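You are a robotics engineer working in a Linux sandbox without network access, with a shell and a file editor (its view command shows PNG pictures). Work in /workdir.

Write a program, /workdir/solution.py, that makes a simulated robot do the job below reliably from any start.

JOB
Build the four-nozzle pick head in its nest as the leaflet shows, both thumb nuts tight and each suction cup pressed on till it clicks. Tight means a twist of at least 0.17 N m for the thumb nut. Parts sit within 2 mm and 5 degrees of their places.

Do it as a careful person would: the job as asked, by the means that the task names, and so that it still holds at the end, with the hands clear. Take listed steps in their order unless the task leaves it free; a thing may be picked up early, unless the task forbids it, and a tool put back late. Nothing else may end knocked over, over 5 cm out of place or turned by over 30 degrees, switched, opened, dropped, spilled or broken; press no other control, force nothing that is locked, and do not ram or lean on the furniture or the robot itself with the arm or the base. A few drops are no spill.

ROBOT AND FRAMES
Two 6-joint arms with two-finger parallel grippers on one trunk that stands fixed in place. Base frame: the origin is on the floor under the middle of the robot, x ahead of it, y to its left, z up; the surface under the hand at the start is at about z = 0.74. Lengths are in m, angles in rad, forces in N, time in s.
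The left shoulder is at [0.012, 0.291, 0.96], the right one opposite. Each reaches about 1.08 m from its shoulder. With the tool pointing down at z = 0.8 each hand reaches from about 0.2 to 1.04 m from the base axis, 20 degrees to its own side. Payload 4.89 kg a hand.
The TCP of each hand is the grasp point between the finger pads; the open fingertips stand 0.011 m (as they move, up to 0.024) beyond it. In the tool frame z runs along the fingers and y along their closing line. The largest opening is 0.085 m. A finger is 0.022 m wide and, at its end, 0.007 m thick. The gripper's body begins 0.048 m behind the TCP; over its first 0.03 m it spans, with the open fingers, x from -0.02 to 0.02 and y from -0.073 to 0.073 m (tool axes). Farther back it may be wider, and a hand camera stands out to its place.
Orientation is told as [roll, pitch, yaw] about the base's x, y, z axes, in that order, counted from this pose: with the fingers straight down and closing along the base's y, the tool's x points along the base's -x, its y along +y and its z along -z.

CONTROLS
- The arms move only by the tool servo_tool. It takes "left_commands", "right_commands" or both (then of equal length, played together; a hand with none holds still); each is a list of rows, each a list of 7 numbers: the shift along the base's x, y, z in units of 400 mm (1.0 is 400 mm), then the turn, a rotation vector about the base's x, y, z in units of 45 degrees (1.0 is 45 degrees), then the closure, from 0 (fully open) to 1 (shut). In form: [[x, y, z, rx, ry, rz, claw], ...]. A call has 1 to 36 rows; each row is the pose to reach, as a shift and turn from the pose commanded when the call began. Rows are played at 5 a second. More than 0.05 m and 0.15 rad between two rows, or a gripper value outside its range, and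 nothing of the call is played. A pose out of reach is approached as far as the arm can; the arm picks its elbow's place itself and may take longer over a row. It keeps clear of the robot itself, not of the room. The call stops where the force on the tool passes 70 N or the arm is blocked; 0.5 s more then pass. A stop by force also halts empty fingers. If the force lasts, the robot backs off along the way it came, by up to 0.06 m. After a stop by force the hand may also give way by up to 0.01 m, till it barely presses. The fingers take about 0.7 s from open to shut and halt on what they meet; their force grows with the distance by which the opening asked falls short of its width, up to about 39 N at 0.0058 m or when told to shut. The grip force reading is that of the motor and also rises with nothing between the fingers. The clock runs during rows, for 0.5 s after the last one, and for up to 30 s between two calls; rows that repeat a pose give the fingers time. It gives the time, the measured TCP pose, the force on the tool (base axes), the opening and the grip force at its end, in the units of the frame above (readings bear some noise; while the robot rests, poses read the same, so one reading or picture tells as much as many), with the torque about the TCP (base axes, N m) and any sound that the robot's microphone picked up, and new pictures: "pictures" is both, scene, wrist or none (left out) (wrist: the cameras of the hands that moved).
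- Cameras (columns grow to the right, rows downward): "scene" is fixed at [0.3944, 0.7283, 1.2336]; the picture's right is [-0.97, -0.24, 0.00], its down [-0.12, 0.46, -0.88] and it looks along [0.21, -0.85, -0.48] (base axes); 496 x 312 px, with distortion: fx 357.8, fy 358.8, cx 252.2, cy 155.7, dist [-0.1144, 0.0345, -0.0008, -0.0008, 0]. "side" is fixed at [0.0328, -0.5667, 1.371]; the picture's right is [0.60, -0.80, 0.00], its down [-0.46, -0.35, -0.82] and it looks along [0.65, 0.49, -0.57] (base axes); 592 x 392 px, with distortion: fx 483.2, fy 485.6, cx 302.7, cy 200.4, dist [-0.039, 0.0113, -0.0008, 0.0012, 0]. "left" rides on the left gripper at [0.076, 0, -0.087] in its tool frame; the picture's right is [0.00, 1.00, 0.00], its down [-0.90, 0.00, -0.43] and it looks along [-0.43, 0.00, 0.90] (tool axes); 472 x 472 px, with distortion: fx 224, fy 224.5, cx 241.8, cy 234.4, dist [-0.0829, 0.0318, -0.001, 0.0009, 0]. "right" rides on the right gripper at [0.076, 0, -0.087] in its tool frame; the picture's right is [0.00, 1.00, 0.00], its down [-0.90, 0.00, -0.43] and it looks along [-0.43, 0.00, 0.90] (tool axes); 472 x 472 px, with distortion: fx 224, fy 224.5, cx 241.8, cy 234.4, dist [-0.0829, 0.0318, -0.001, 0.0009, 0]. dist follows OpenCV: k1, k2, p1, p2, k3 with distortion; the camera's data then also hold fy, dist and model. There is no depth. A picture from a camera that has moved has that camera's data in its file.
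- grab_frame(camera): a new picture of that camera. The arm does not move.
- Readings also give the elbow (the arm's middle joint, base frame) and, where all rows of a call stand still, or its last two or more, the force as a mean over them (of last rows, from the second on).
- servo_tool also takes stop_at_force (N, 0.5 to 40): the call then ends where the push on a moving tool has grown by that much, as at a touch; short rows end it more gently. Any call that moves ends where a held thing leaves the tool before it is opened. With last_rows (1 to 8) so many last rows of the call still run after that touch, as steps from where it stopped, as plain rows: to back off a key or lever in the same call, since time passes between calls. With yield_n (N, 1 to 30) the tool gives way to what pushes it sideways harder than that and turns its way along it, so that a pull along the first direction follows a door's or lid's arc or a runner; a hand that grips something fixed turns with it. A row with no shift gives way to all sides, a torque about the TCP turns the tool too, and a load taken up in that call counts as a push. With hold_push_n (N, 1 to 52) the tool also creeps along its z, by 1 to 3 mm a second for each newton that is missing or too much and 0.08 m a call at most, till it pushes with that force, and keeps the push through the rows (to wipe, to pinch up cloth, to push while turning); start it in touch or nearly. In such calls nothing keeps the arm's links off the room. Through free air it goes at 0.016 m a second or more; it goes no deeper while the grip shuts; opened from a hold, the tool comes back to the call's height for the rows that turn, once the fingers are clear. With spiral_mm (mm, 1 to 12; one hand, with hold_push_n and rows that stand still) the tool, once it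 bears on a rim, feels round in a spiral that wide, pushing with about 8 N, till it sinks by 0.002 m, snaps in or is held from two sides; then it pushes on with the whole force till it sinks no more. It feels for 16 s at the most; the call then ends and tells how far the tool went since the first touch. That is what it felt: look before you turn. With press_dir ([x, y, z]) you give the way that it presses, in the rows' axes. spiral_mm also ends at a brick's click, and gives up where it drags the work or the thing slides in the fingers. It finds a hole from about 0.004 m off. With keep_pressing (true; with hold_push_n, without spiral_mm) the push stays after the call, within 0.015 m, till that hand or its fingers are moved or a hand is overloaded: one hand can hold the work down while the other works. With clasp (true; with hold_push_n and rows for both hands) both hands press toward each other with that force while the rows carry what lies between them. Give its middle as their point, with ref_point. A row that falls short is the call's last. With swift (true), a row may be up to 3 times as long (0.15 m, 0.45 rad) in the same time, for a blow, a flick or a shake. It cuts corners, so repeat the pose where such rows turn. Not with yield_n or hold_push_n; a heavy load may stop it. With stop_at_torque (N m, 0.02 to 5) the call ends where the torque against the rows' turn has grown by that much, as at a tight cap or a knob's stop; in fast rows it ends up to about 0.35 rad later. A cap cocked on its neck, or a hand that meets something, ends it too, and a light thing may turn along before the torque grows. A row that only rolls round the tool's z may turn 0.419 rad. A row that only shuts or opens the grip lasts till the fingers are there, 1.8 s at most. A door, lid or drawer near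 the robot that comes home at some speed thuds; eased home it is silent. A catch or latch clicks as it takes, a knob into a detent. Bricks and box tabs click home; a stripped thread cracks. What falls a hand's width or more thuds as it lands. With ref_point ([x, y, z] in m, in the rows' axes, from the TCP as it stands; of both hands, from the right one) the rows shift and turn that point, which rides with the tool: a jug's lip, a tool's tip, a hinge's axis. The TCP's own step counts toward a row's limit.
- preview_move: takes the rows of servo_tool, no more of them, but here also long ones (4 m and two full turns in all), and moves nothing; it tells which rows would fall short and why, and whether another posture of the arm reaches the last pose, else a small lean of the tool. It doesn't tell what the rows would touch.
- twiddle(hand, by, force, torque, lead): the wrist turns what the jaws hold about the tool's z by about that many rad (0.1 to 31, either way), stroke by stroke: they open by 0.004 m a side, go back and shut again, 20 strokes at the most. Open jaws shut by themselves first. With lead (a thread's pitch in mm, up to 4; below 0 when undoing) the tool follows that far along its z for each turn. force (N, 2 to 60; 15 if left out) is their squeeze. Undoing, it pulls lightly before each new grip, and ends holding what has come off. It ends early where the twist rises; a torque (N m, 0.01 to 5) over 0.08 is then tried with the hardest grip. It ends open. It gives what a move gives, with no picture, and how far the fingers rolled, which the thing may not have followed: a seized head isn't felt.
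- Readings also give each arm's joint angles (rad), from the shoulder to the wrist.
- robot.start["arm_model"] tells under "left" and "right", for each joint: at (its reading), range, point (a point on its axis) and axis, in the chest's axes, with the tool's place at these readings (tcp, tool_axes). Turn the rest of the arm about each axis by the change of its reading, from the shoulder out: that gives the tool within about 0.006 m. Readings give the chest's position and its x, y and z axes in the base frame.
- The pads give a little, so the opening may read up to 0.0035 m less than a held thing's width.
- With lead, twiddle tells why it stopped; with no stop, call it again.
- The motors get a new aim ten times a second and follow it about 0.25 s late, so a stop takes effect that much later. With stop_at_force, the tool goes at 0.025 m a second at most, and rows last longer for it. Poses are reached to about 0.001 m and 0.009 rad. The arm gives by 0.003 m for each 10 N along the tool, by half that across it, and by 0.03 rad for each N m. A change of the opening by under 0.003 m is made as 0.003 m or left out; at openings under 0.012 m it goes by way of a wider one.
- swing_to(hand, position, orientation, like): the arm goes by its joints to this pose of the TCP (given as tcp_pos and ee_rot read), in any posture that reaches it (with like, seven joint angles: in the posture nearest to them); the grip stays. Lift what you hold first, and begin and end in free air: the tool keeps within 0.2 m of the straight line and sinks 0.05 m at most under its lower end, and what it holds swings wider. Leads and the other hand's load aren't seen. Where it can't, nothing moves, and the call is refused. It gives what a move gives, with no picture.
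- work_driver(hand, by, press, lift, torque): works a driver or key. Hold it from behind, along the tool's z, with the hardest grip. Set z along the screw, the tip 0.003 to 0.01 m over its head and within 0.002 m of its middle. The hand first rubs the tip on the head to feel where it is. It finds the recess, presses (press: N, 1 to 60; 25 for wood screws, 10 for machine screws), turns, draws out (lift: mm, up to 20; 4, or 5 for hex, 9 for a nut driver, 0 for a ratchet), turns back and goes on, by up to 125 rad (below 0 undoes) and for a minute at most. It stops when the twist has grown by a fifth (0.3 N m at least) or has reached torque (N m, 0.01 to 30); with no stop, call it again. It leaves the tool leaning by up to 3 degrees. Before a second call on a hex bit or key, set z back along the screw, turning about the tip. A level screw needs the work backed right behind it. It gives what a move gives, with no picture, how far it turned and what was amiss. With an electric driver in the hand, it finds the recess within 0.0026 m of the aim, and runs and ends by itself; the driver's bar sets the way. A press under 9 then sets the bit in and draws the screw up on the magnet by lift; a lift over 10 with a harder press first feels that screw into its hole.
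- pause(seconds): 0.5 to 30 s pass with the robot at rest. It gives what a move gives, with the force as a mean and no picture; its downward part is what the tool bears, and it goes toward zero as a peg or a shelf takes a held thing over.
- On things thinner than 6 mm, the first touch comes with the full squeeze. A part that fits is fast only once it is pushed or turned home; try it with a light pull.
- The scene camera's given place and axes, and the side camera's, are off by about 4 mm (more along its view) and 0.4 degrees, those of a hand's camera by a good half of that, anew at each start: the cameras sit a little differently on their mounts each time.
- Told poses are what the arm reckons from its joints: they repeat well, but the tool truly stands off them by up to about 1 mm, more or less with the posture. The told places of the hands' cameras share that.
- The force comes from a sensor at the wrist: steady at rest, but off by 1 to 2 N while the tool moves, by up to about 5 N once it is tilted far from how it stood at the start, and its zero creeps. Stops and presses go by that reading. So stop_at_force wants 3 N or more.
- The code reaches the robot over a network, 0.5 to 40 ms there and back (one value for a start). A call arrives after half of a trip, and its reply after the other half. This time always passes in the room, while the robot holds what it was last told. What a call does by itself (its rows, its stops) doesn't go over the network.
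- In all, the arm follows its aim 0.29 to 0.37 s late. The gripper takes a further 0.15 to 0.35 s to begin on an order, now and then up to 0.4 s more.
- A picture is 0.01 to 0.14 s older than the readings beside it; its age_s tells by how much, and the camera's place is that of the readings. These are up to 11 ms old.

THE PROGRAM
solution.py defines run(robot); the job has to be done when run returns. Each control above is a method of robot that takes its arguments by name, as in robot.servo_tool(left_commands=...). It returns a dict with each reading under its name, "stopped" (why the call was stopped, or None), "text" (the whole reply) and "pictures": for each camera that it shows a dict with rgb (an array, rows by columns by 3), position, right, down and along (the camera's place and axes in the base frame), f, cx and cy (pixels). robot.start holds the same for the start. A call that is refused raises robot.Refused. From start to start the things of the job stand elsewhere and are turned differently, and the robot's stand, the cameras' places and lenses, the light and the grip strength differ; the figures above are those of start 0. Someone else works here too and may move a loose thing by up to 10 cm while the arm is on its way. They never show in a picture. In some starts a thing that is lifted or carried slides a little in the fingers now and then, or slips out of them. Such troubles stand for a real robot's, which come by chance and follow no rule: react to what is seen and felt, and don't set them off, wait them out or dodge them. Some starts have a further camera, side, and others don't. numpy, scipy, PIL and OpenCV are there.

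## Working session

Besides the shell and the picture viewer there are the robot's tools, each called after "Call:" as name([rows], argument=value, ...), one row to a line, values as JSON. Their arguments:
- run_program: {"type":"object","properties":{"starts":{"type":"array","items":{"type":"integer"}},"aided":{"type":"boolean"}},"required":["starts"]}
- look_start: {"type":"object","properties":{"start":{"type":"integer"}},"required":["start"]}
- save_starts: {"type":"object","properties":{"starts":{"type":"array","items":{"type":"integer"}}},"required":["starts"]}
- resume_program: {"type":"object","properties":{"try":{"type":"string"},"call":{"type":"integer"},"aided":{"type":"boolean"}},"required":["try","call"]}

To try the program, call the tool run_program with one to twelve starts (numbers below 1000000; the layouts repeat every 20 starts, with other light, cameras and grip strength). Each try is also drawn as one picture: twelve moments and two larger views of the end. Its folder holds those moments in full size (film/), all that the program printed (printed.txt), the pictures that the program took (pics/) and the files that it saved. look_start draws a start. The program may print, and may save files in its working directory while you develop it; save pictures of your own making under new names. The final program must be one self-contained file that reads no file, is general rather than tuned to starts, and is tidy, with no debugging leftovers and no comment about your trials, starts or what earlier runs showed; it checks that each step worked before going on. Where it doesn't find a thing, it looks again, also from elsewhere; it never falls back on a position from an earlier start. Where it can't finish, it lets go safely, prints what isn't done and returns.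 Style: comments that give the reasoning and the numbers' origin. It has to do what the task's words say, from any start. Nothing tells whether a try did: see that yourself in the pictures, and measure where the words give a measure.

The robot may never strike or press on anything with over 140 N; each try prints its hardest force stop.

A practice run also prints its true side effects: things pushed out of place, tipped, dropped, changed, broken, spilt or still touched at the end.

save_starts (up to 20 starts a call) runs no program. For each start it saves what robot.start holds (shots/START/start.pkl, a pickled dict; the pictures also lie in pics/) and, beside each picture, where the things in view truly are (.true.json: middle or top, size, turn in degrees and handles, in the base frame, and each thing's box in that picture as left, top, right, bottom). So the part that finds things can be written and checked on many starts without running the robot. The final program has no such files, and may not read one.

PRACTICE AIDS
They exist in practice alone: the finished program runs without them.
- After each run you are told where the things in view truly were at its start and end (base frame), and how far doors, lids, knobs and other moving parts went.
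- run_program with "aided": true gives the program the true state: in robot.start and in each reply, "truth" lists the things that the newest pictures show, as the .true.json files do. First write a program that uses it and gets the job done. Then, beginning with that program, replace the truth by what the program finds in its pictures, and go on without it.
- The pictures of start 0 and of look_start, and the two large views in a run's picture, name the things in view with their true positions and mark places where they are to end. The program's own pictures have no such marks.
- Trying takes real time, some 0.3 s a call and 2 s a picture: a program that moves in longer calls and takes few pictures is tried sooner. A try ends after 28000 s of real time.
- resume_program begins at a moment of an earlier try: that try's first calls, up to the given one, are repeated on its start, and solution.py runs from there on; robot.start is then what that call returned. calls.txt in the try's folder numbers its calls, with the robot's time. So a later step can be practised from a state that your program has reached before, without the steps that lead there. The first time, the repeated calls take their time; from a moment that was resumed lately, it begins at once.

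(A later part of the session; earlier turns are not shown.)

View /workdir/runs/027_start2046/film.png

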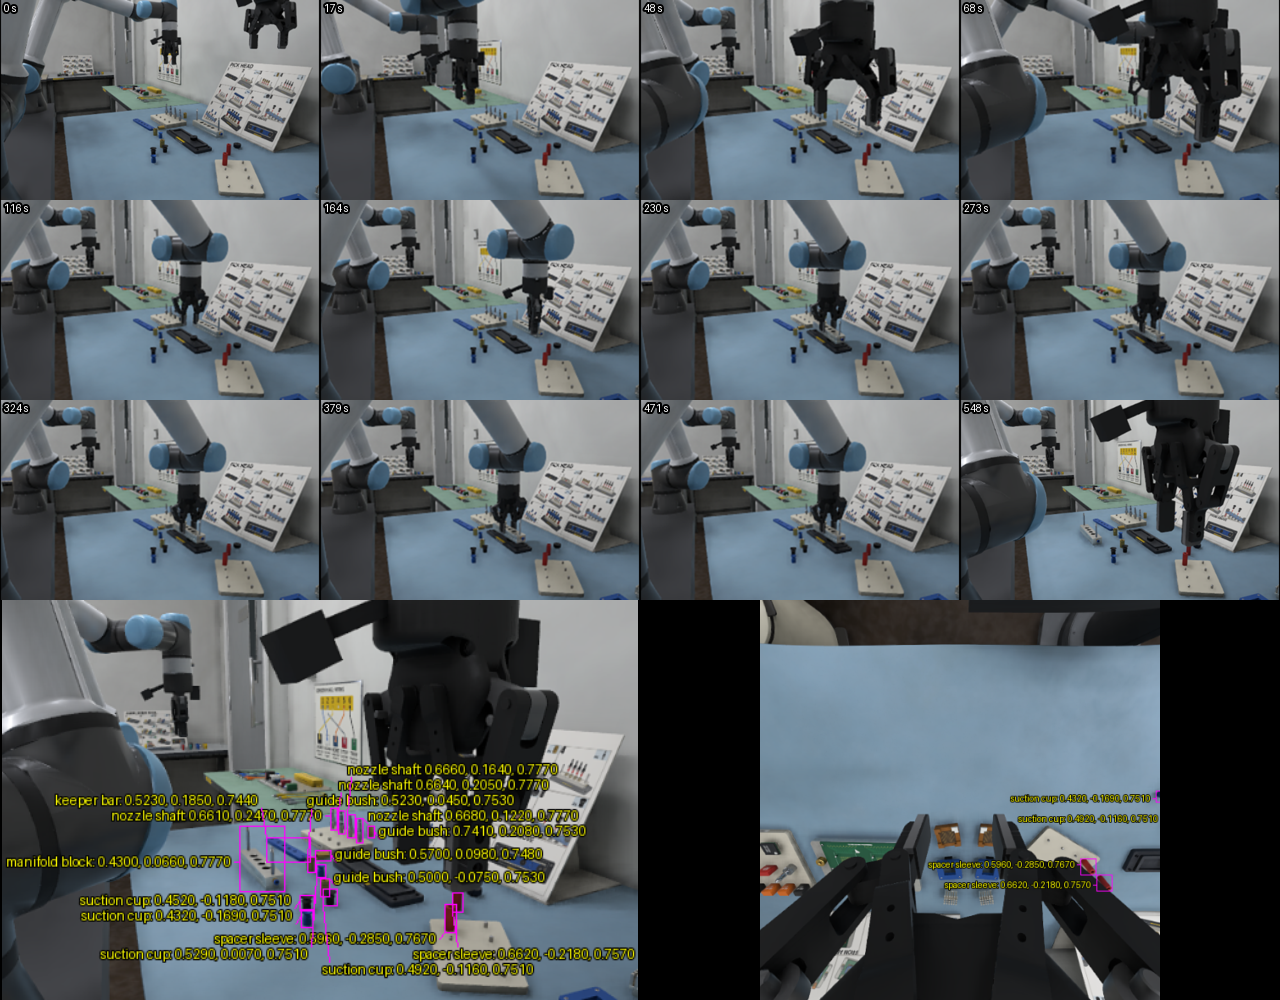

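```bash
cd /workdir && ls && wc -l src/*.py && cat build.sh && cat src/00_head.py src/10_arm.py
```

```text
__pycache__
build.sh
cases
devlib.py
dump.py
e1.py
ed.py
exp1.py
exp10.py
exp11.py
exp2.py
exp3.py
exp4.py
exp5.py
exp6.py
exp7.py
exp8.py
exp9.py
expc.py
main_dev.py
meas.py
mont.py
pc.py
pics
pv.py
runs
shots
solution.py
src
src_v1
src_v2
src_v3
src_v4
src_v5
src_v6
src_v7
start0
t1.py
t10.py
t11.py
t12.py
t13.py
t14.py
t15.py
t16.py
t17.py
t18.py
t19.py
t2.py
t20.py
t21.py
t22.py
t23.py
t24.py
t25.py
t26.py
t27.py
t28.py
t29.py
t3.py
t30.py
t31.py
t32.py
t33.py
t34.py
t35.py
t36.py
t37.py
t38.py
t39.py
t4.py
t40.py
t41.py
t42.py
t43.py
t44.py
t45.py
t46.py
t47.py
t5.py
t6.py
t7.py
t8.py
t9.py
tx.py
v
    11 src/00_head.py
   226 src/10_arm.py
   108 src/20_view.py
   220 src/30_things.py
   122 src/40_fit.py
   372 src/50_find.py
   150 src/60_scene.py
   201 src/65_plan.py
   187 src/70_survey.py
   380 src/80_job.py
    42 src/dev_hook.py
  2019 total
#!/bin/bash
# build.sh [exp file]: dev build
cd /workdir; cat src/[0-9]*.py src/dev_hook.py $1 > solution.py; python3 -m py_compile solution.py
import contextlib
import functools
import itertools
import re

import cv2
import numpy as np
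from scipy import ndimage
from scipy.optimize import least_squares
from scipy.spatial.transform import Rotation

# ---------------------------------------------------------------- arm and gripper

TOOL_DOWN = np.diag([-1.0, 1.0, -1.0])      # the tool's axes at zero roll, pitch and yaw
UP = np.array([0.0, 0.0, 1.0])
FULL_GAP = 0.0853

# Link lengths, from robot.start["arm_model"] turned back to zero readings.
SIDE_OFFSET, UPPER_ARM, FOREARM, WRIST_LINK, HAND_LENGTH = 0.134, 0.425, 0.392, 0.100, 0.242


class Setback(Exception):
    """A step did not work out; whoever catches this looks again and tries anew."""


class Stuck(Exception):
    """Trying anew would do harm."""


def unit(v):
    return v / np.maximum(np.linalg.norm(v, axis=-1, keepdims=True), 1e-12)


def cross(a, b):
    return np.array([a[1] * b[2] - a[2] * b[1], a[2] * b[0] - a[0] * b[2], a[0] * b[1] - a[1] * b[0]])


def wrap(angle, period=2 * np.pi):
    return (angle + period / 2) % period - period / 2


def turn(rotvec):
    return cv2.Rodrigues(np.asarray(rotvec, float))[0]


def heading(angle):
    return np.array([np.cos(angle), np.sin(angle), 0.0])


def swing_onto(a, b):
    """The shortest turn, as a rotation vector, that takes direction a to direction b."""
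    normal = cross(a, b)
    return unit(normal) * np.arctan2(np.linalg.norm(normal), a @ b)


def tool_axes(yaw, tilt=0.0):
    """The tool turned by yaw and leaning about its closing line; tilt > 0 lifts the camera."""
    return turn(UP * yaw) @ turn([0.0, tilt, 0.0]) @ TOOL_DOWN


def tip_reach(gap):
    """How far the fingertips stand beyond the TCP: they swing on 57.5 mm parallel links,
    from 11 mm when open to 24 mm when shut."""
    return np.sqrt(0.0575 ** 2 - (gap / 2 - 0.0057) ** 2) - 0.0333


def hand_boxes(gap):
    """The hand's outline as boxes (x from, x to, y from, y to, z from, z to) in the tool frame:
    pads, their backing, knuckles and links, then body, flange, connector box and camera."""
    half, tip = gap / 2, tip_reach(gap)
    finger = [(-0.011, 0.011, half, half + 0.008, tip - 0.038, tip),
              (-0.008, 0.008, half + 0.008, half + 0.013, tip - 0.038, tip - 0.006),
              (-0.014, 0.014, half, half + 0.022, tip - 0.050, tip - 0.038),
              (-0.020, 0.020, half / 2, half + 0.033, tip - 0.075, tip - 0.044),
              (-0.020, 0.020, 0.0, 0.055 + half / 2, -0.095, -0.048)]
    mirrored = [(a, b, -d, -c, e, f) for a, b, c, d, e, f in finger]
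    return np.array(finger + mirrored + [(-0.038, 0.038, -0.038, 0.038, -0.200, -0.100),
                                         (-0.056, -0.030, -0.018, 0.018, -0.125, -0.082),
                                         (0.062, 0.100, -0.016, 0.016, -0.120, -0.084)])


class Link:
    """The connection to the robot; it keeps the newest readings for both arms."""

    def __init__(self, robot):
        self.robot, self.reply = robot, robot.start

    def call(self, control, **arguments):
        reply = getattr(self.robot, control)(**arguments)
        if "clock" in reply:
            self.reply = reply
        return reply

    def heard(self, *sounds):
        """Whether the microphone picked up one of these sounds in the last call."""
        return any(sound in line for line in re.findall(r"heard: (.*)", self.reply["text"]) for sound in sounds)


class Arm:
    """One arm. Its poses are in the work frame: the told pose plus `offset`, which the
    calibration finds so that both arms agree on where the bench and the nest are."""

    def __init__(self, link, side):
        start = link.robot.start
        self.link, self.side = link, side
        self.sign = 1.0 if side == "left" else -1.0
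        self.base = np.add(start["chest position"], start["arm_model"][side]["point"][0])
        self.offset = np.zeros(3)
        self.mount = np.zeros(6)            # the camera's turn and shift from its told place
        self.camera_bias = []               # told camera place less the one the told TCP implies
        self.take_over()

    def read(self, name):
        return np.array(self.link.reply[f"{self.side}_{name}"], float)

    pos = property(lambda self: self.read("tcp_pos") + self.offset)
    axes = property(lambda self: Rotation.from_euler("xyz", self.read("ee_rot")).as_matrix() @ TOOL_DOWN)
    gap = property(lambda self: float(self.read("finger_gap")))
    force = property(lambda self: self.read("contact_force"))
    aim = property(lambda self: (self.told_aim + self.offset, self.aim_axes))

    def posture(self, pos, axes):
        """Elbow-up inverse kinematics: spare reach, the last joint's angle, the elbow, the first
        wrist joint, the wrist's centre and the direction of the parallel joint axes."""
        wrist = pos - HAND_LENGTH * axes[:, 2]
        w = wrist - self.base
        swing = np.arctan2(w[1], w[0]) + np.arcsin(self.sign * SIDE_OFFSET / max(np.hypot(w[0], w[1]), 0.14))
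        out, across = heading(swing), heading(swing + np.pi / 2)
        link = unit(cross(axes[:, 2], across))
        w = w - WRIST_LINK * link
        far, high = w @ out, w[2]
        span = np.hypot(far, high)
        bend = np.arccos(np.clip((span ** 2 - UPPER_ARM ** 2 - FOREARM ** 2) / (2 * UPPER_ARM * FOREARM), -1, 1))
        lean = np.arctan2(far, high) - np.arctan2(FOREARM * np.sin(bend), UPPER_ARM + FOREARM * np.cos(bend))
        elbow = self.base + UPPER_ARM * (np.sin(lean) * out + np.cos(lean) * UP)
        roll = np.arctan2(cross(axes[:, 0], link) @ axes[:, 2], -link @ axes[:, 0])
        spare = min(UPPER_ARM + FOREARM - span, span - 0.2)
        return spare, roll, elbow, self.base + far * out + high * UP, wrist, across

    def reaches(self, pos, axes, spare=0.004):
        """The last joint ends at 3.05 rad; 2.85 leaves room for corrections."""
        left, roll = self.posture(pos, axes)[:2]
        return left > spare and abs(roll) < 2.85

    # Rows count from the commanded pose, which is not told. The joints stick and slip by about
    # 0.5 mm round it, so it is reckoned from the rows sent, and readings only mend it on average.

    def take_over(self):
        """Goes on from how hand and fingers stand, after a control that moved them by itself."""
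        self.closure = float(np.clip(1 - self.gap / FULL_GAP, 0, 1))
        self.lose_track()

    def lose_track(self, turned=True):
        self.told_aim, self.sightings = self.read("tcp_pos"), 0
        if turned:
            self.aim_axes = self.axes

    def arrived(self, pose, free):
        self.told_aim, self.aim_axes = pose[0] - self.offset, pose[1]
        if free:
            miss = self.read("tcp_pos") - self.told_aim
            twist = Rotation.from_matrix(self.axes @ self.aim_axes.T).as_rotvec()
            if np.linalg.norm(miss) > 0.0025 or np.linalg.norm(twist) > 0.02:
                self.sightings = 0
            self.sightings += 1
            share = max(1 / self.sightings, 0.15)
            self.told_aim = self.told_aim + share * miss
            self.aim_axes = turn(twist * (share if np.linalg.norm(twist) > 0.012 else 0.1)) @ self.aim_axes

    def line(self, start, end, speed=1.0, count=None):
        """Poses along an eased straight line. The wrist rolls the way that stays inside its range."""
        swing = swing_onto(start[1][:, 2], end[1][:, 2])
        spin = Rotation.from_matrix((turn(swing) @ start[1]).T @ end[1]).as_rotvec()[2]
        spin += 2 * np.pi * np.round((self.posture(*end)[1] - self.posture(*start)[1] - spin) / (2 * np.pi))
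        # The easing peaks at 1.25 times the mean step; rows may be 0.05 m and 0.15 rad apart.
        need = max(np.linalg.norm(end[0] - start[0]) / 0.038, np.hypot(np.linalg.norm(swing), spin) / 0.115)
        count = count or max(1, int(np.ceil(need / speed)))
        s = np.arange(1, count + 1) / count
        s = s - 0.25 * np.sin(2 * np.pi * s) / (2 * np.pi)
        return [(start[0] + k * (end[0] - start[0]), turn(k * swing) @ start[1] @ turn(UP * k * spin)) for k in s]

    def split(self, start, end):
        """One step as one row, or as several where it is too long for one."""
        angle = np.linalg.norm(cv2.Rodrigues(end[1] @ start[1].T)[0])
        return [end] if np.linalg.norm(end[0] - start[0]) < 0.049 and angle < 0.147 else self.line(start, end)

    def rows(self, poses):
        pos, axes = self.aim
        return {f"{self.side}_commands": [
            [*map(float, (p - pos) / 0.4),
             *map(float, Rotation.from_matrix(a @ axes.T).as_rotvec() / (np.pi / 4)), self.closure]
            for p, a in poses]}

    def play(self, poses, free=True, **options):
        """Plays poses, 20 rows a call so that none turns by half a turn. Returns why it stopped.
        `free` says that the move ends in free air."""
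        poses = [pose for a, b in zip([self.aim] + poses, poses) for pose in self.split(a, b)]
        for i in range(0, len(poses), 20):
            part = poses[i:i + 20]
            turning = not np.allclose(part[-1][1], self.aim_axes, atol=0.01)
            stopped = self.link.call("servo_tool", **self.rows(part), **options)["stopped"]
            if stopped or "hold_push_n" in options:
                self.lose_track(turning)
                return stopped
            self.arrived(part[-1], free)
        return None

    def move(self, pos=None, axes=None, speed=1.0, **options):
        end = (self.aim[0] if pos is None else np.asarray(pos, float), self.aim_axes if axes is None else axes)
        return self.play(self.line(self.aim, end, speed), **options)

    def shift(self, by, speed=1.0, **options):
        return self.move(self.aim[0] + by, None, speed, **options)

    def stay(self, rows=1, **options):
        return self.play([self.aim] * rows, free=False, **options)

    def set_gap(self, gap):
        self.closure = float(np.clip(1 - gap / FULL_GAP, 0, 1))
        self.stay()


def move_both(arms, ends):
    """Both hands at once, for the survey."""
    count = max(len(arm.line(arm.aim, end)) for arm, end in zip(arms, ends))
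    lines = [arm.line(arm.aim, end, count=count) for arm, end in zip(arms, ends)]
    for i in range(0, count, 20):
        rows = {}
        for arm, line in zip(arms, lines):
            rows.update(arm.rows(line[i:i + 20]))
        stopped = arms[0].link.call("servo_tool", **rows)["stopped"]
        for arm, line in zip(arms, lines):
            arm.lose_track() if stopped else arm.arrived(line[i:i + 20][-1], True)
        if stopped:
            return
```

```bash
cd /workdir && cat src/80_job.py
```

```text
# ---------------------------------------------------------------- building the pick head

# The leaflet's steps in their order: the part, its place along the block and the height of its foot
# above the block's. Place 1 is at the left as seen from the nest's label.
STEPS = ([("block", 0.0, 0.0)] + [("bush", x, 0.010) for x in PITCHES] + [("shaft", x, 0.014) for x in PITCHES]
         + [("sleeve", x, 0.024) for x in STUDS] + [("bar", 0.0, 0.058)] + [("nut", x, 0.066) for x in STUDS]
         + [("black cup", x, 0.0705) for x in PITCHES[::2]] + [("blue cup", x, 0.0705) for x in PITCHES[1::2]])
NEST_FLOOR = 0.010
TOUCH = 5.0                 # N: well above the force sensor's error in motion
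SLIP = 0.008                # a part may hang this much lower in the fingers than it was taken
CUP_PUSH = 20.0             # N: a cup snaps on at 10 to 14
NUT_TORQUE = 0.25           # N m: the 0.17 asked for, with a margin
THREAD, CHAMFER = 0.0064, 0.0016    # a nut sinks over its stud's chamfer, then runs down the thread
DOWN = [0.0, 0.0, -1.0]
SNAP = ("snap", "click")
FASTENED = ("nut", "black cup", "blue cup")

# Where to feel for a hole, as shift and twist. The chamfers catch about 1 mm, so the rings overlap.
TAPS = ([(0.0, 0.0)] * 2 + [(0.0012 * heading(a), 0.0) for a in np.radians([0, 180, 60, 240, 120, 300])]
        + [(0.0, twist) for twist in (0.012, -0.012)]
        + [(0.0022 * heading(a), 0.0) for a in np.radians([30, 90, 150, 210, 270, 330])])


class Builder(Watcher):
    """Fits the parts one by one, and mends what goes wrong on the way."""

    def __init__(self, robot):
        super().__init__(robot)
        self.under_way = None               # the move that is begun and not yet checked
        self.failures = []                  # places where taking a part has failed

    # ---- taking a part

    def pick(self, move):
        arm, thing, (pos, axes) = move.arm, move.thing, move.grip
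        self.under_way = move
        arm.set_gap(move.opening)
        out, tips = way_out(axes), pos + axes[:, 2] * tip_reach(move.width)
        body = np.vstack(thing.hulls()[:None if thing.round else 1]) - tips
        depth = np.max(body[np.abs(body @ axes[:, 0]) < 0.04] @ out) + abs(axes[:, 0] @ out) * PAD
        self.go(arm, (pos + out * (depth + 0.012), axes))
        # A last look from just above, as someone may have moved it meanwhile.
        view, planned = look(arm), thing.copy()
        if len(visible_outline(thing, view, self.around(thing))[0]) > 20:
            self.confirm(thing, [view] + thing.views)
            seen = self.confirm(thing.copy(), [view], ())
            log('hover', thing.kind, arm.side, (thing.middle - planned.middle) * 1000, seen)
            if seen < min(0.3, 0.5 * planned.score) or np.linalg.norm(thing.middle - planned.middle) > 0.004:
                if not self.failed_before(planned):
                    raise Setback(f"the {thing.kind} is not where it was")
                # A search has found it here again; steel and black rubber can be hard to see from a slanting hand.
                thing.pos, thing.axes = planned.pos, planned.axes
        pos, axes = carried((pos, axes), planned, thing)
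        arm.move(pos, axes, stop_at_force=TOUCH)
        if arm.pos[2] > pos[2] + 0.002:
            if self.failed_before(planned):
                self.scene.refute(thing)
                self.scene.snags.append((arm, pos, axes))
            raise Setback(f"the fingers did not get down to the {thing.kind}")
        arm.set_gap(0.0)
        log('grip', thing.kind, (arm.pos - pos) * 1000, arm.gap * 1000)
        # The pads give up to 3.5 mm, and a cup's rubber gives too.
        if not move.width - 0.0055 < arm.gap < move.width + 0.003:
            if arm.gap < 0.002:
                self.scene.refute(thing)
            self.let_go(move)
            raise Setback(f"the fingers missed the {thing.kind}")
        # The jaws centre the part between them; along the pads it stays where it stood.
        move.load.pos += (pos - arm.pos) @ axes * [1, 0, 1]
        self.scene.things.remove(thing)

    def failed_before(self, thing):
        """Notes a failure at a thing, and tells whether there was one at this very place already."""
        self.failures.append(thing.middle)
        return any(np.linalg.norm(thing.middle - place) < 0.003 for place in self.failures[:-1])

    def holding(self, move):
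        return move.arm.closure == 1 and move.arm.gap > 0.55 * move.width

    def check_held(self, move):
        if not self.holding(move):
            raise Setback(f"the {move.load.kind} slipped out of the fingers")

    # ---- leaving it

    def deliver(self, move):
        arm, target = move.arm, move.target
        entry = GRIPS[target.kind][3] * target.fitted
        self.go(arm, (move.release[0] + UP * (entry + 0.012), move.axes), move.load)
        self.check_held(move)
        if not target.fitted:
            self.stand(move)
        elif target.kind == "nut":
            self.lower(move, TAPS, CHAMFER, THREAD)
            self.screw_on(move)
        elif "cup" in target.kind:
            self.press_on(move)
        elif target.kind == "shaft":
            # Held 53 mm from its foot, a shaft only misses if it has swung between the pads, and feeling
            # round would swing it off the bush. Stood on the bench it rights itself and is taken anew.
            self.lower(move, TAPS[:2 if move.thing.racked else 8], entry)
        else:
            self.lower(move, TAPS, entry)
        self.let_go(move)
        self.check_placed(move)
        self.under_way = None

    def tap(self, move, taps, height=0.0):
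        """Lowers the part till it bears, at one place after another round its own. Yields each time
        how far it still is from `height` above its seat."""
        arm, (seat, axes) = move.arm, move.release
        for k, (shift, twist) in enumerate(taps):
            place, turned = seat + shift + UP * (height - 0.005), turn(UP * twist) @ axes
            lifted = arm.aim[0] + UP * 0.003
            across = [(lifted, arm.aim_axes)] + [(np.append(place[:2], lifted[2]), turned)] * 2
            arm.play(across * (k > 0) + [(place, turned)], free=False, stop_at_force=TOUCH)
            log('tap', (arm.pos - seat) * 1000, arm.force, arm.link.reply['stopped'])
            self.check_held(move)
            yield arm.pos[2] - seat[2] - height

    def lower(self, move, taps, entry, height=0.0):
        """Lets the part sink by `entry` into its hole. As it may have slid in the fingers, it also
        counts as in where it sinks below the rim felt beside that place."""
        rim = entry
        for short in self.tap(move, taps, height):
            if short < min(SLIP, rim - 0.45 * entry):
                return
            rim = max(rim, short)
        raise Setback(f"the {move.load.kind} did not go home")

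    def stand(self, move):
        """Stands the part on the bench. Anything that it could meet there is 14 mm high or more."""
        if next(self.tap(move, TAPS[:1])) > 0.012:
            self.scene.avoid(move.target.middle)
            raise Setback(f"the {move.load.kind} met something on the bench")

    def press_on(self, move):
        """Presses a cup over its shaft's tip till it is heard to snap."""
        arm = move.arm
        for _ in self.tap(move, TAPS[:8]):
            if not self.link.heard(*SNAP):
                arm.stay(8, hold_push_n=CUP_PUSH, press_dir=DOWN)
            log('press', (arm.pos - move.release[0]) * 1000, arm.force, self.link.heard("snap"), self.link.reply['stopped'])
            snapped = self.link.heard(*SNAP)
            arm.shift(UP * (0.001 if snapped else 0.004), free=False)
            if snapped:
                return
        raise Setback(f"the {move.load.kind} did not click")

    def twiddle(self, arm, **options):
        """Returns how far the fingers rolled and what was told."""
        text = self.link.call("twiddle", hand=arm.side, force=15, **options)["text"]
        arm.take_over()
        log('twiddle', arm.pos * 1000, arm.gap, text[text.find('fingers rolled'):])
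        return float((re.findall(r"fingers rolled: (-?[\d.]+)", text) or [0])[0]), text

    def screw_on(self, move):
        """Runs the nut down its 1 mm thread, which takes about 38 rad, and tightens it. After the first
        turn, and whenever the fingers slip off, the hand takes it anew at a known height."""
        arm, seat = move.arm, move.release[0]
        total, tight = 0.0, False
        while total < 90 and not tight:
            if total:
                # 5 mm above the plain grip the pads still cover the knurl and sweep over the next shaft.
                arm.set_gap(move.opening)
                arm.move(seat + UP * 0.005, free=False, stop_at_force=TOUCH)
            rolled, text = self.twiddle(arm, by=20 if total else 7, torque=NUT_TORQUE, lead=1.0)
            if total and not rolled and arm.gap < move.width / 2:
                raise Setback("the nut fell off its stud")
            total, tight = total + max(rolled, 1.0), "rose to the torque" in text
        if tight and total > 28:
            return
        # It bound early or never took the thread: undo it, which ends with the nut in the fingers.
        for _ in range(6):
            self.twiddle(arm, by=-20, torque=2 * NUT_TORQUE, lead=-1.0)
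            if arm.gap < move.width + 0.003:
                arm.set_gap(0.0)
                raise Setback("the nut did not run down and come tight")
        # Any pull on it would lift the whole head out of the nest.
        raise Stuck("the nut will neither tighten nor come off")

    def let_go(self, move):
        if move.arm.closure == 1:
            move.arm.set_gap(max(move.opening, move.arm.gap + 0.005))

    def check_placed(self, move):
        """Lifts the hand off the part and makes sure from a picture that it is where it belongs. Nuts
        and cups have proved that already, by the torque and the snap."""
        arm, target = move.arm, move.target
        lift = max(target.round * (target.solids()[:, 6].max() + 0.03 - arm.aim[0][2]), 0.03)
        arm.shift(way_out(move.axes) * lift, 0.6)
        self.scene.things.append(target)
        if not target.fitted:
            # It stands off its place by as much as it had slid along the pads.
            views = [look(arm)]
            there = self.confirm(scan(target, views, self.around(target), 0.009), views) > 0.4
            log('placed', target.kind, target.pos, target.score)
        elif target.kind in FASTENED:
            there = True
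        else:
            view = look(arm)
            if target.kind in ("block", "bush", "shaft"):
                self.follow_block(view, 1.0 if target.kind == "block" else 0.5)
            there = self.rise_of(target, [self.face_head(arm, target.middle) if target.kind == "shaft" else view]) == 0
        if not there:
            self.scene.things.remove(target)
            raise Setback(f"the {target.kind} is not plain to see in its place")

    def follow_block(self, view, share):
        """The block has some play in the nest, and the arm stands up to 1 mm off its readings, so the
        head's place is kept up to date from the views taken right over it."""
        block, head = self.scene.one("block"), [t for t in self.scene.things if t.fitted]
        shift = np.clip(refine(block.copy(), [view], self.around(block), SLIDE).pos - block.pos, -0.001, 0.001)
        log('follow', shift * 1000)
        for thing in head:
            thing.pos = thing.pos + share * shift

    def rise_of(self, part, views):
        """How far above its seat the views show a part, or None if they don't show it."""
        solids = self.around(part)
        rises = np.arange(0.004 * (part.kind in FASTENED), GRIPS[part.kind][3] + 0.002, 0.002)
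        scores = np.array([rate(part.copy(UP * rise), views, solids) for rise in rises])
        log('seated', part.kind, np.round(scores, 2)[:10])
        # A slim part looks much the same a little higher, so the seat has the benefit of the doubt.
        best = np.argmax(scores - 0.15 * (rises > 0))
        return rises[best] if scores[best] > 0.45 else None

    # ---- getting parts ready

    def plan(self, things, targets, lay=False):
        """A move of any of these things: a roomy one if there is one, else a tight one."""
        for need in (0.004, 0.0012):
            for thing in things:
                move = plan_move(self.scene, self.arms_for((2 * thing.middle + targets[0].pos) / 3), thing, targets, lay, need)
                if move:
                    return move
        return None

    def set_aside(self, thing, spared=()):
        """Gets a thing one move nearer to standing free: stands it on a free place, or lays it there,
        or takes away its nearest neighbour, or pushes it clear."""
        if thing.in_doubt:
            return self.inspect(thing)
        places = free_places(self.scene, self.arms, thing)
        for lay in (False, True) if thing.round and not thing.upright else (False,):
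            move = places and self.plan([thing], places, lay)
            if move:
                log('ASIDE', thing.kind, thing.pos, thing.axis, '->', move.target.pos, move.target.axis)
                self.pick(move)
                return self.deliver(move)
        near = self.near(thing, 0.04, spared)
        if near:
            return self.set_aside(near[0], (*spared, thing))
        return self.shove(spared[0] if spared else thing)

    def shove(self, thing):
        plan = plan_shove(self.scene, self.arms_for(thing.middle), thing)
        if plan:
            arm, start, end = plan
            log('SHOVE', thing.kind, thing.middle, start[0], end[0])
            arm.set_gap(0.0)
            self.go(arm, (start[0] + UP * 0.03, start[1]))
            if not arm.move(*start, stop_at_force=TOUCH):
                arm.move(*end, stop_at_force=2 * TOUCH)
            arm.shift(0.003 * unit(start[0] - end[0]))
        self.scene.things.remove(thing)
        self.search(thing.middle, thing.kind)
        raise Setback(f"there was no room to take the {thing.kind}")

    def near(self, thing, margin, spared=()):
        """The loose small parts within a margin of a thing's footprint, nearest first."""
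        rows = [(distance_to(thing.solids(), t.corners() * [1, 1, 0]).min(), t) for t in self.scene.loose(*ROUND)
                if t is not thing and t not in spared and not t.racked]
        return [t for distance, t in sorted(rows, key=lambda row: row[0]) if distance < margin]

    def advance(self, goal):
        """Does the next thing toward having a part fitted at a goal."""
        parts = sorted(self.scene.loose(goal.kind),
                       key=lambda t: (t.in_doubt, not t.upright, np.linalg.norm(t.middle - goal.pos)))
        riders = [t for t in self.near(parts[0], -0.002) if not goal.round and t.foothold()[2] > parts[0].middle[2]]
        in_the_way = self.near(goal, 0.004) + riders
        if in_the_way:
            return self.set_aside(in_the_way[0])
        move = self.plan([t for t in parts if t.standing and not t.in_doubt], [goal])
        if not move:
            return self.set_aside(parts[0])
        self.pick(move)
        return self.deliver(move)

    # ---- mending

    def put_down(self, move):
        """Leaves what the hand still holds on a free place. Returns whether there was one."""
        yaw, places = np.arctan2(*-move.axes[1::-1, 0]), free_places(self.scene, self.arms, move.thing)
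        move.put_downs += 1
        if move.put_downs > 3 or not find_release(self.scene, move, yaw, places, 0.002):
            return False
        self.deliver(move)
        return True

    def find_at_seat(self, arm, part):
        """Looks from two sides whether a part is in its place after all, or stands on top of it."""
        arm.shift(UP * 0.04)
        arm.set_gap(FULL_GAP)
        rise = self.rise_of(part, [self.face_head(arm, part.middle, side) for side in (-0.45, 0.45)])
        if rise is not None:
            part.fitted, part.pos, part.score = rise == 0, part.pos + UP * rise, 1.0
            self.scene.things.append(part)
        return rise is not None

    def recover(self, move, goal):
        """After a setback: frees the hand, then looks where it went wrong, and all over if need be."""
        if self.holding(move) and self.put_down(move):
            return
        self.let_go(move)
        arm, kind, place = move.arm, move.load.kind, move.arm.pos
        near_seat = kind == goal.kind and np.linalg.norm((place - goal.pos)[:2]) < 0.08
        if not (near_seat and self.missing(kind) and self.find_at_seat(arm, goal)):
            # The hand stops some way past where it lost the part.
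            back = move.grip[0] - place
            self.search(place + unit(back) * min(0.07, np.linalg.norm(back) / 2), kind)
        self.under_way = None
        if self.missing(kind):
            self.search_all(0, kind)

    def fit(self, kind, x, z):
        """Carries out one step of the leaflet. Returns whether it is done."""
        nest, setbacks, sweeps, seat_seen = self.scene.one("nest"), 0, 0, False
        for _ in range(50):
            foot = nest.world(UP * NEST_FLOOR) if kind == "block" else self.scene.one("block").pos
            goal = Thing(kind, foot + nest.axes @ [x, 0, z], nest.axes, fitted=True)
            if any(t.fitted and np.linalg.norm(t.pos - goal.pos) < 0.005 for t in self.scene.all(kind)):
                return True
            if setbacks > 8 or (sweeps == 3 and not self.under_way and not self.scene.loose(kind)):
                break
            try:
                if self.under_way:
                    self.recover(self.under_way, goal)
                elif self.missing(kind) and not seat_seen:
                    # A part that is lost may have dropped into this very place.
                    seat_seen = True
                    self.find_at_seat(self.arms_for(goal.pos)[0], goal)
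                elif self.scene.loose(kind):
                    self.advance(goal)
                else:
                    sweeps += 1
                    self.search_all(sweeps, kind)
            except Setback as setback:
                print(f"{setback}; trying again")
                setbacks += 1
        return False

    def withdraw(self):
        """Takes both hands away. What one still holds is first put down, if need be where it came from."""
        move = self.under_way
        if move and self.holding(move):
            with contextlib.suppress(Setback):
                self.put_down(move)
        if move and self.holding(move):
            move.arm.play(self.scene.route(move.arm, (move.grip[0] + UP * 0.03, move.grip[1]), move.load))
            move.arm.move(*move.grip, stop_at_force=TOUCH)
        if move:
            self.let_go(move)
        for arm in self.arms:
            self.park(arm)


def run(robot):
    job, steps = Builder(robot), list(STEPS)
    try:
        job.survey()
        job.complete_stock()
        while steps and job.fit(*steps[0]):
            steps.pop(0)
    except (Setback, Stuck, robot.Refused) as trouble:
        print(f"Giving up: {trouble}")
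    job.withdraw()
    print("Not fitted: " + ", ".join(kind for kind, _, _ in steps) if steps else "The pick head is built.")
```

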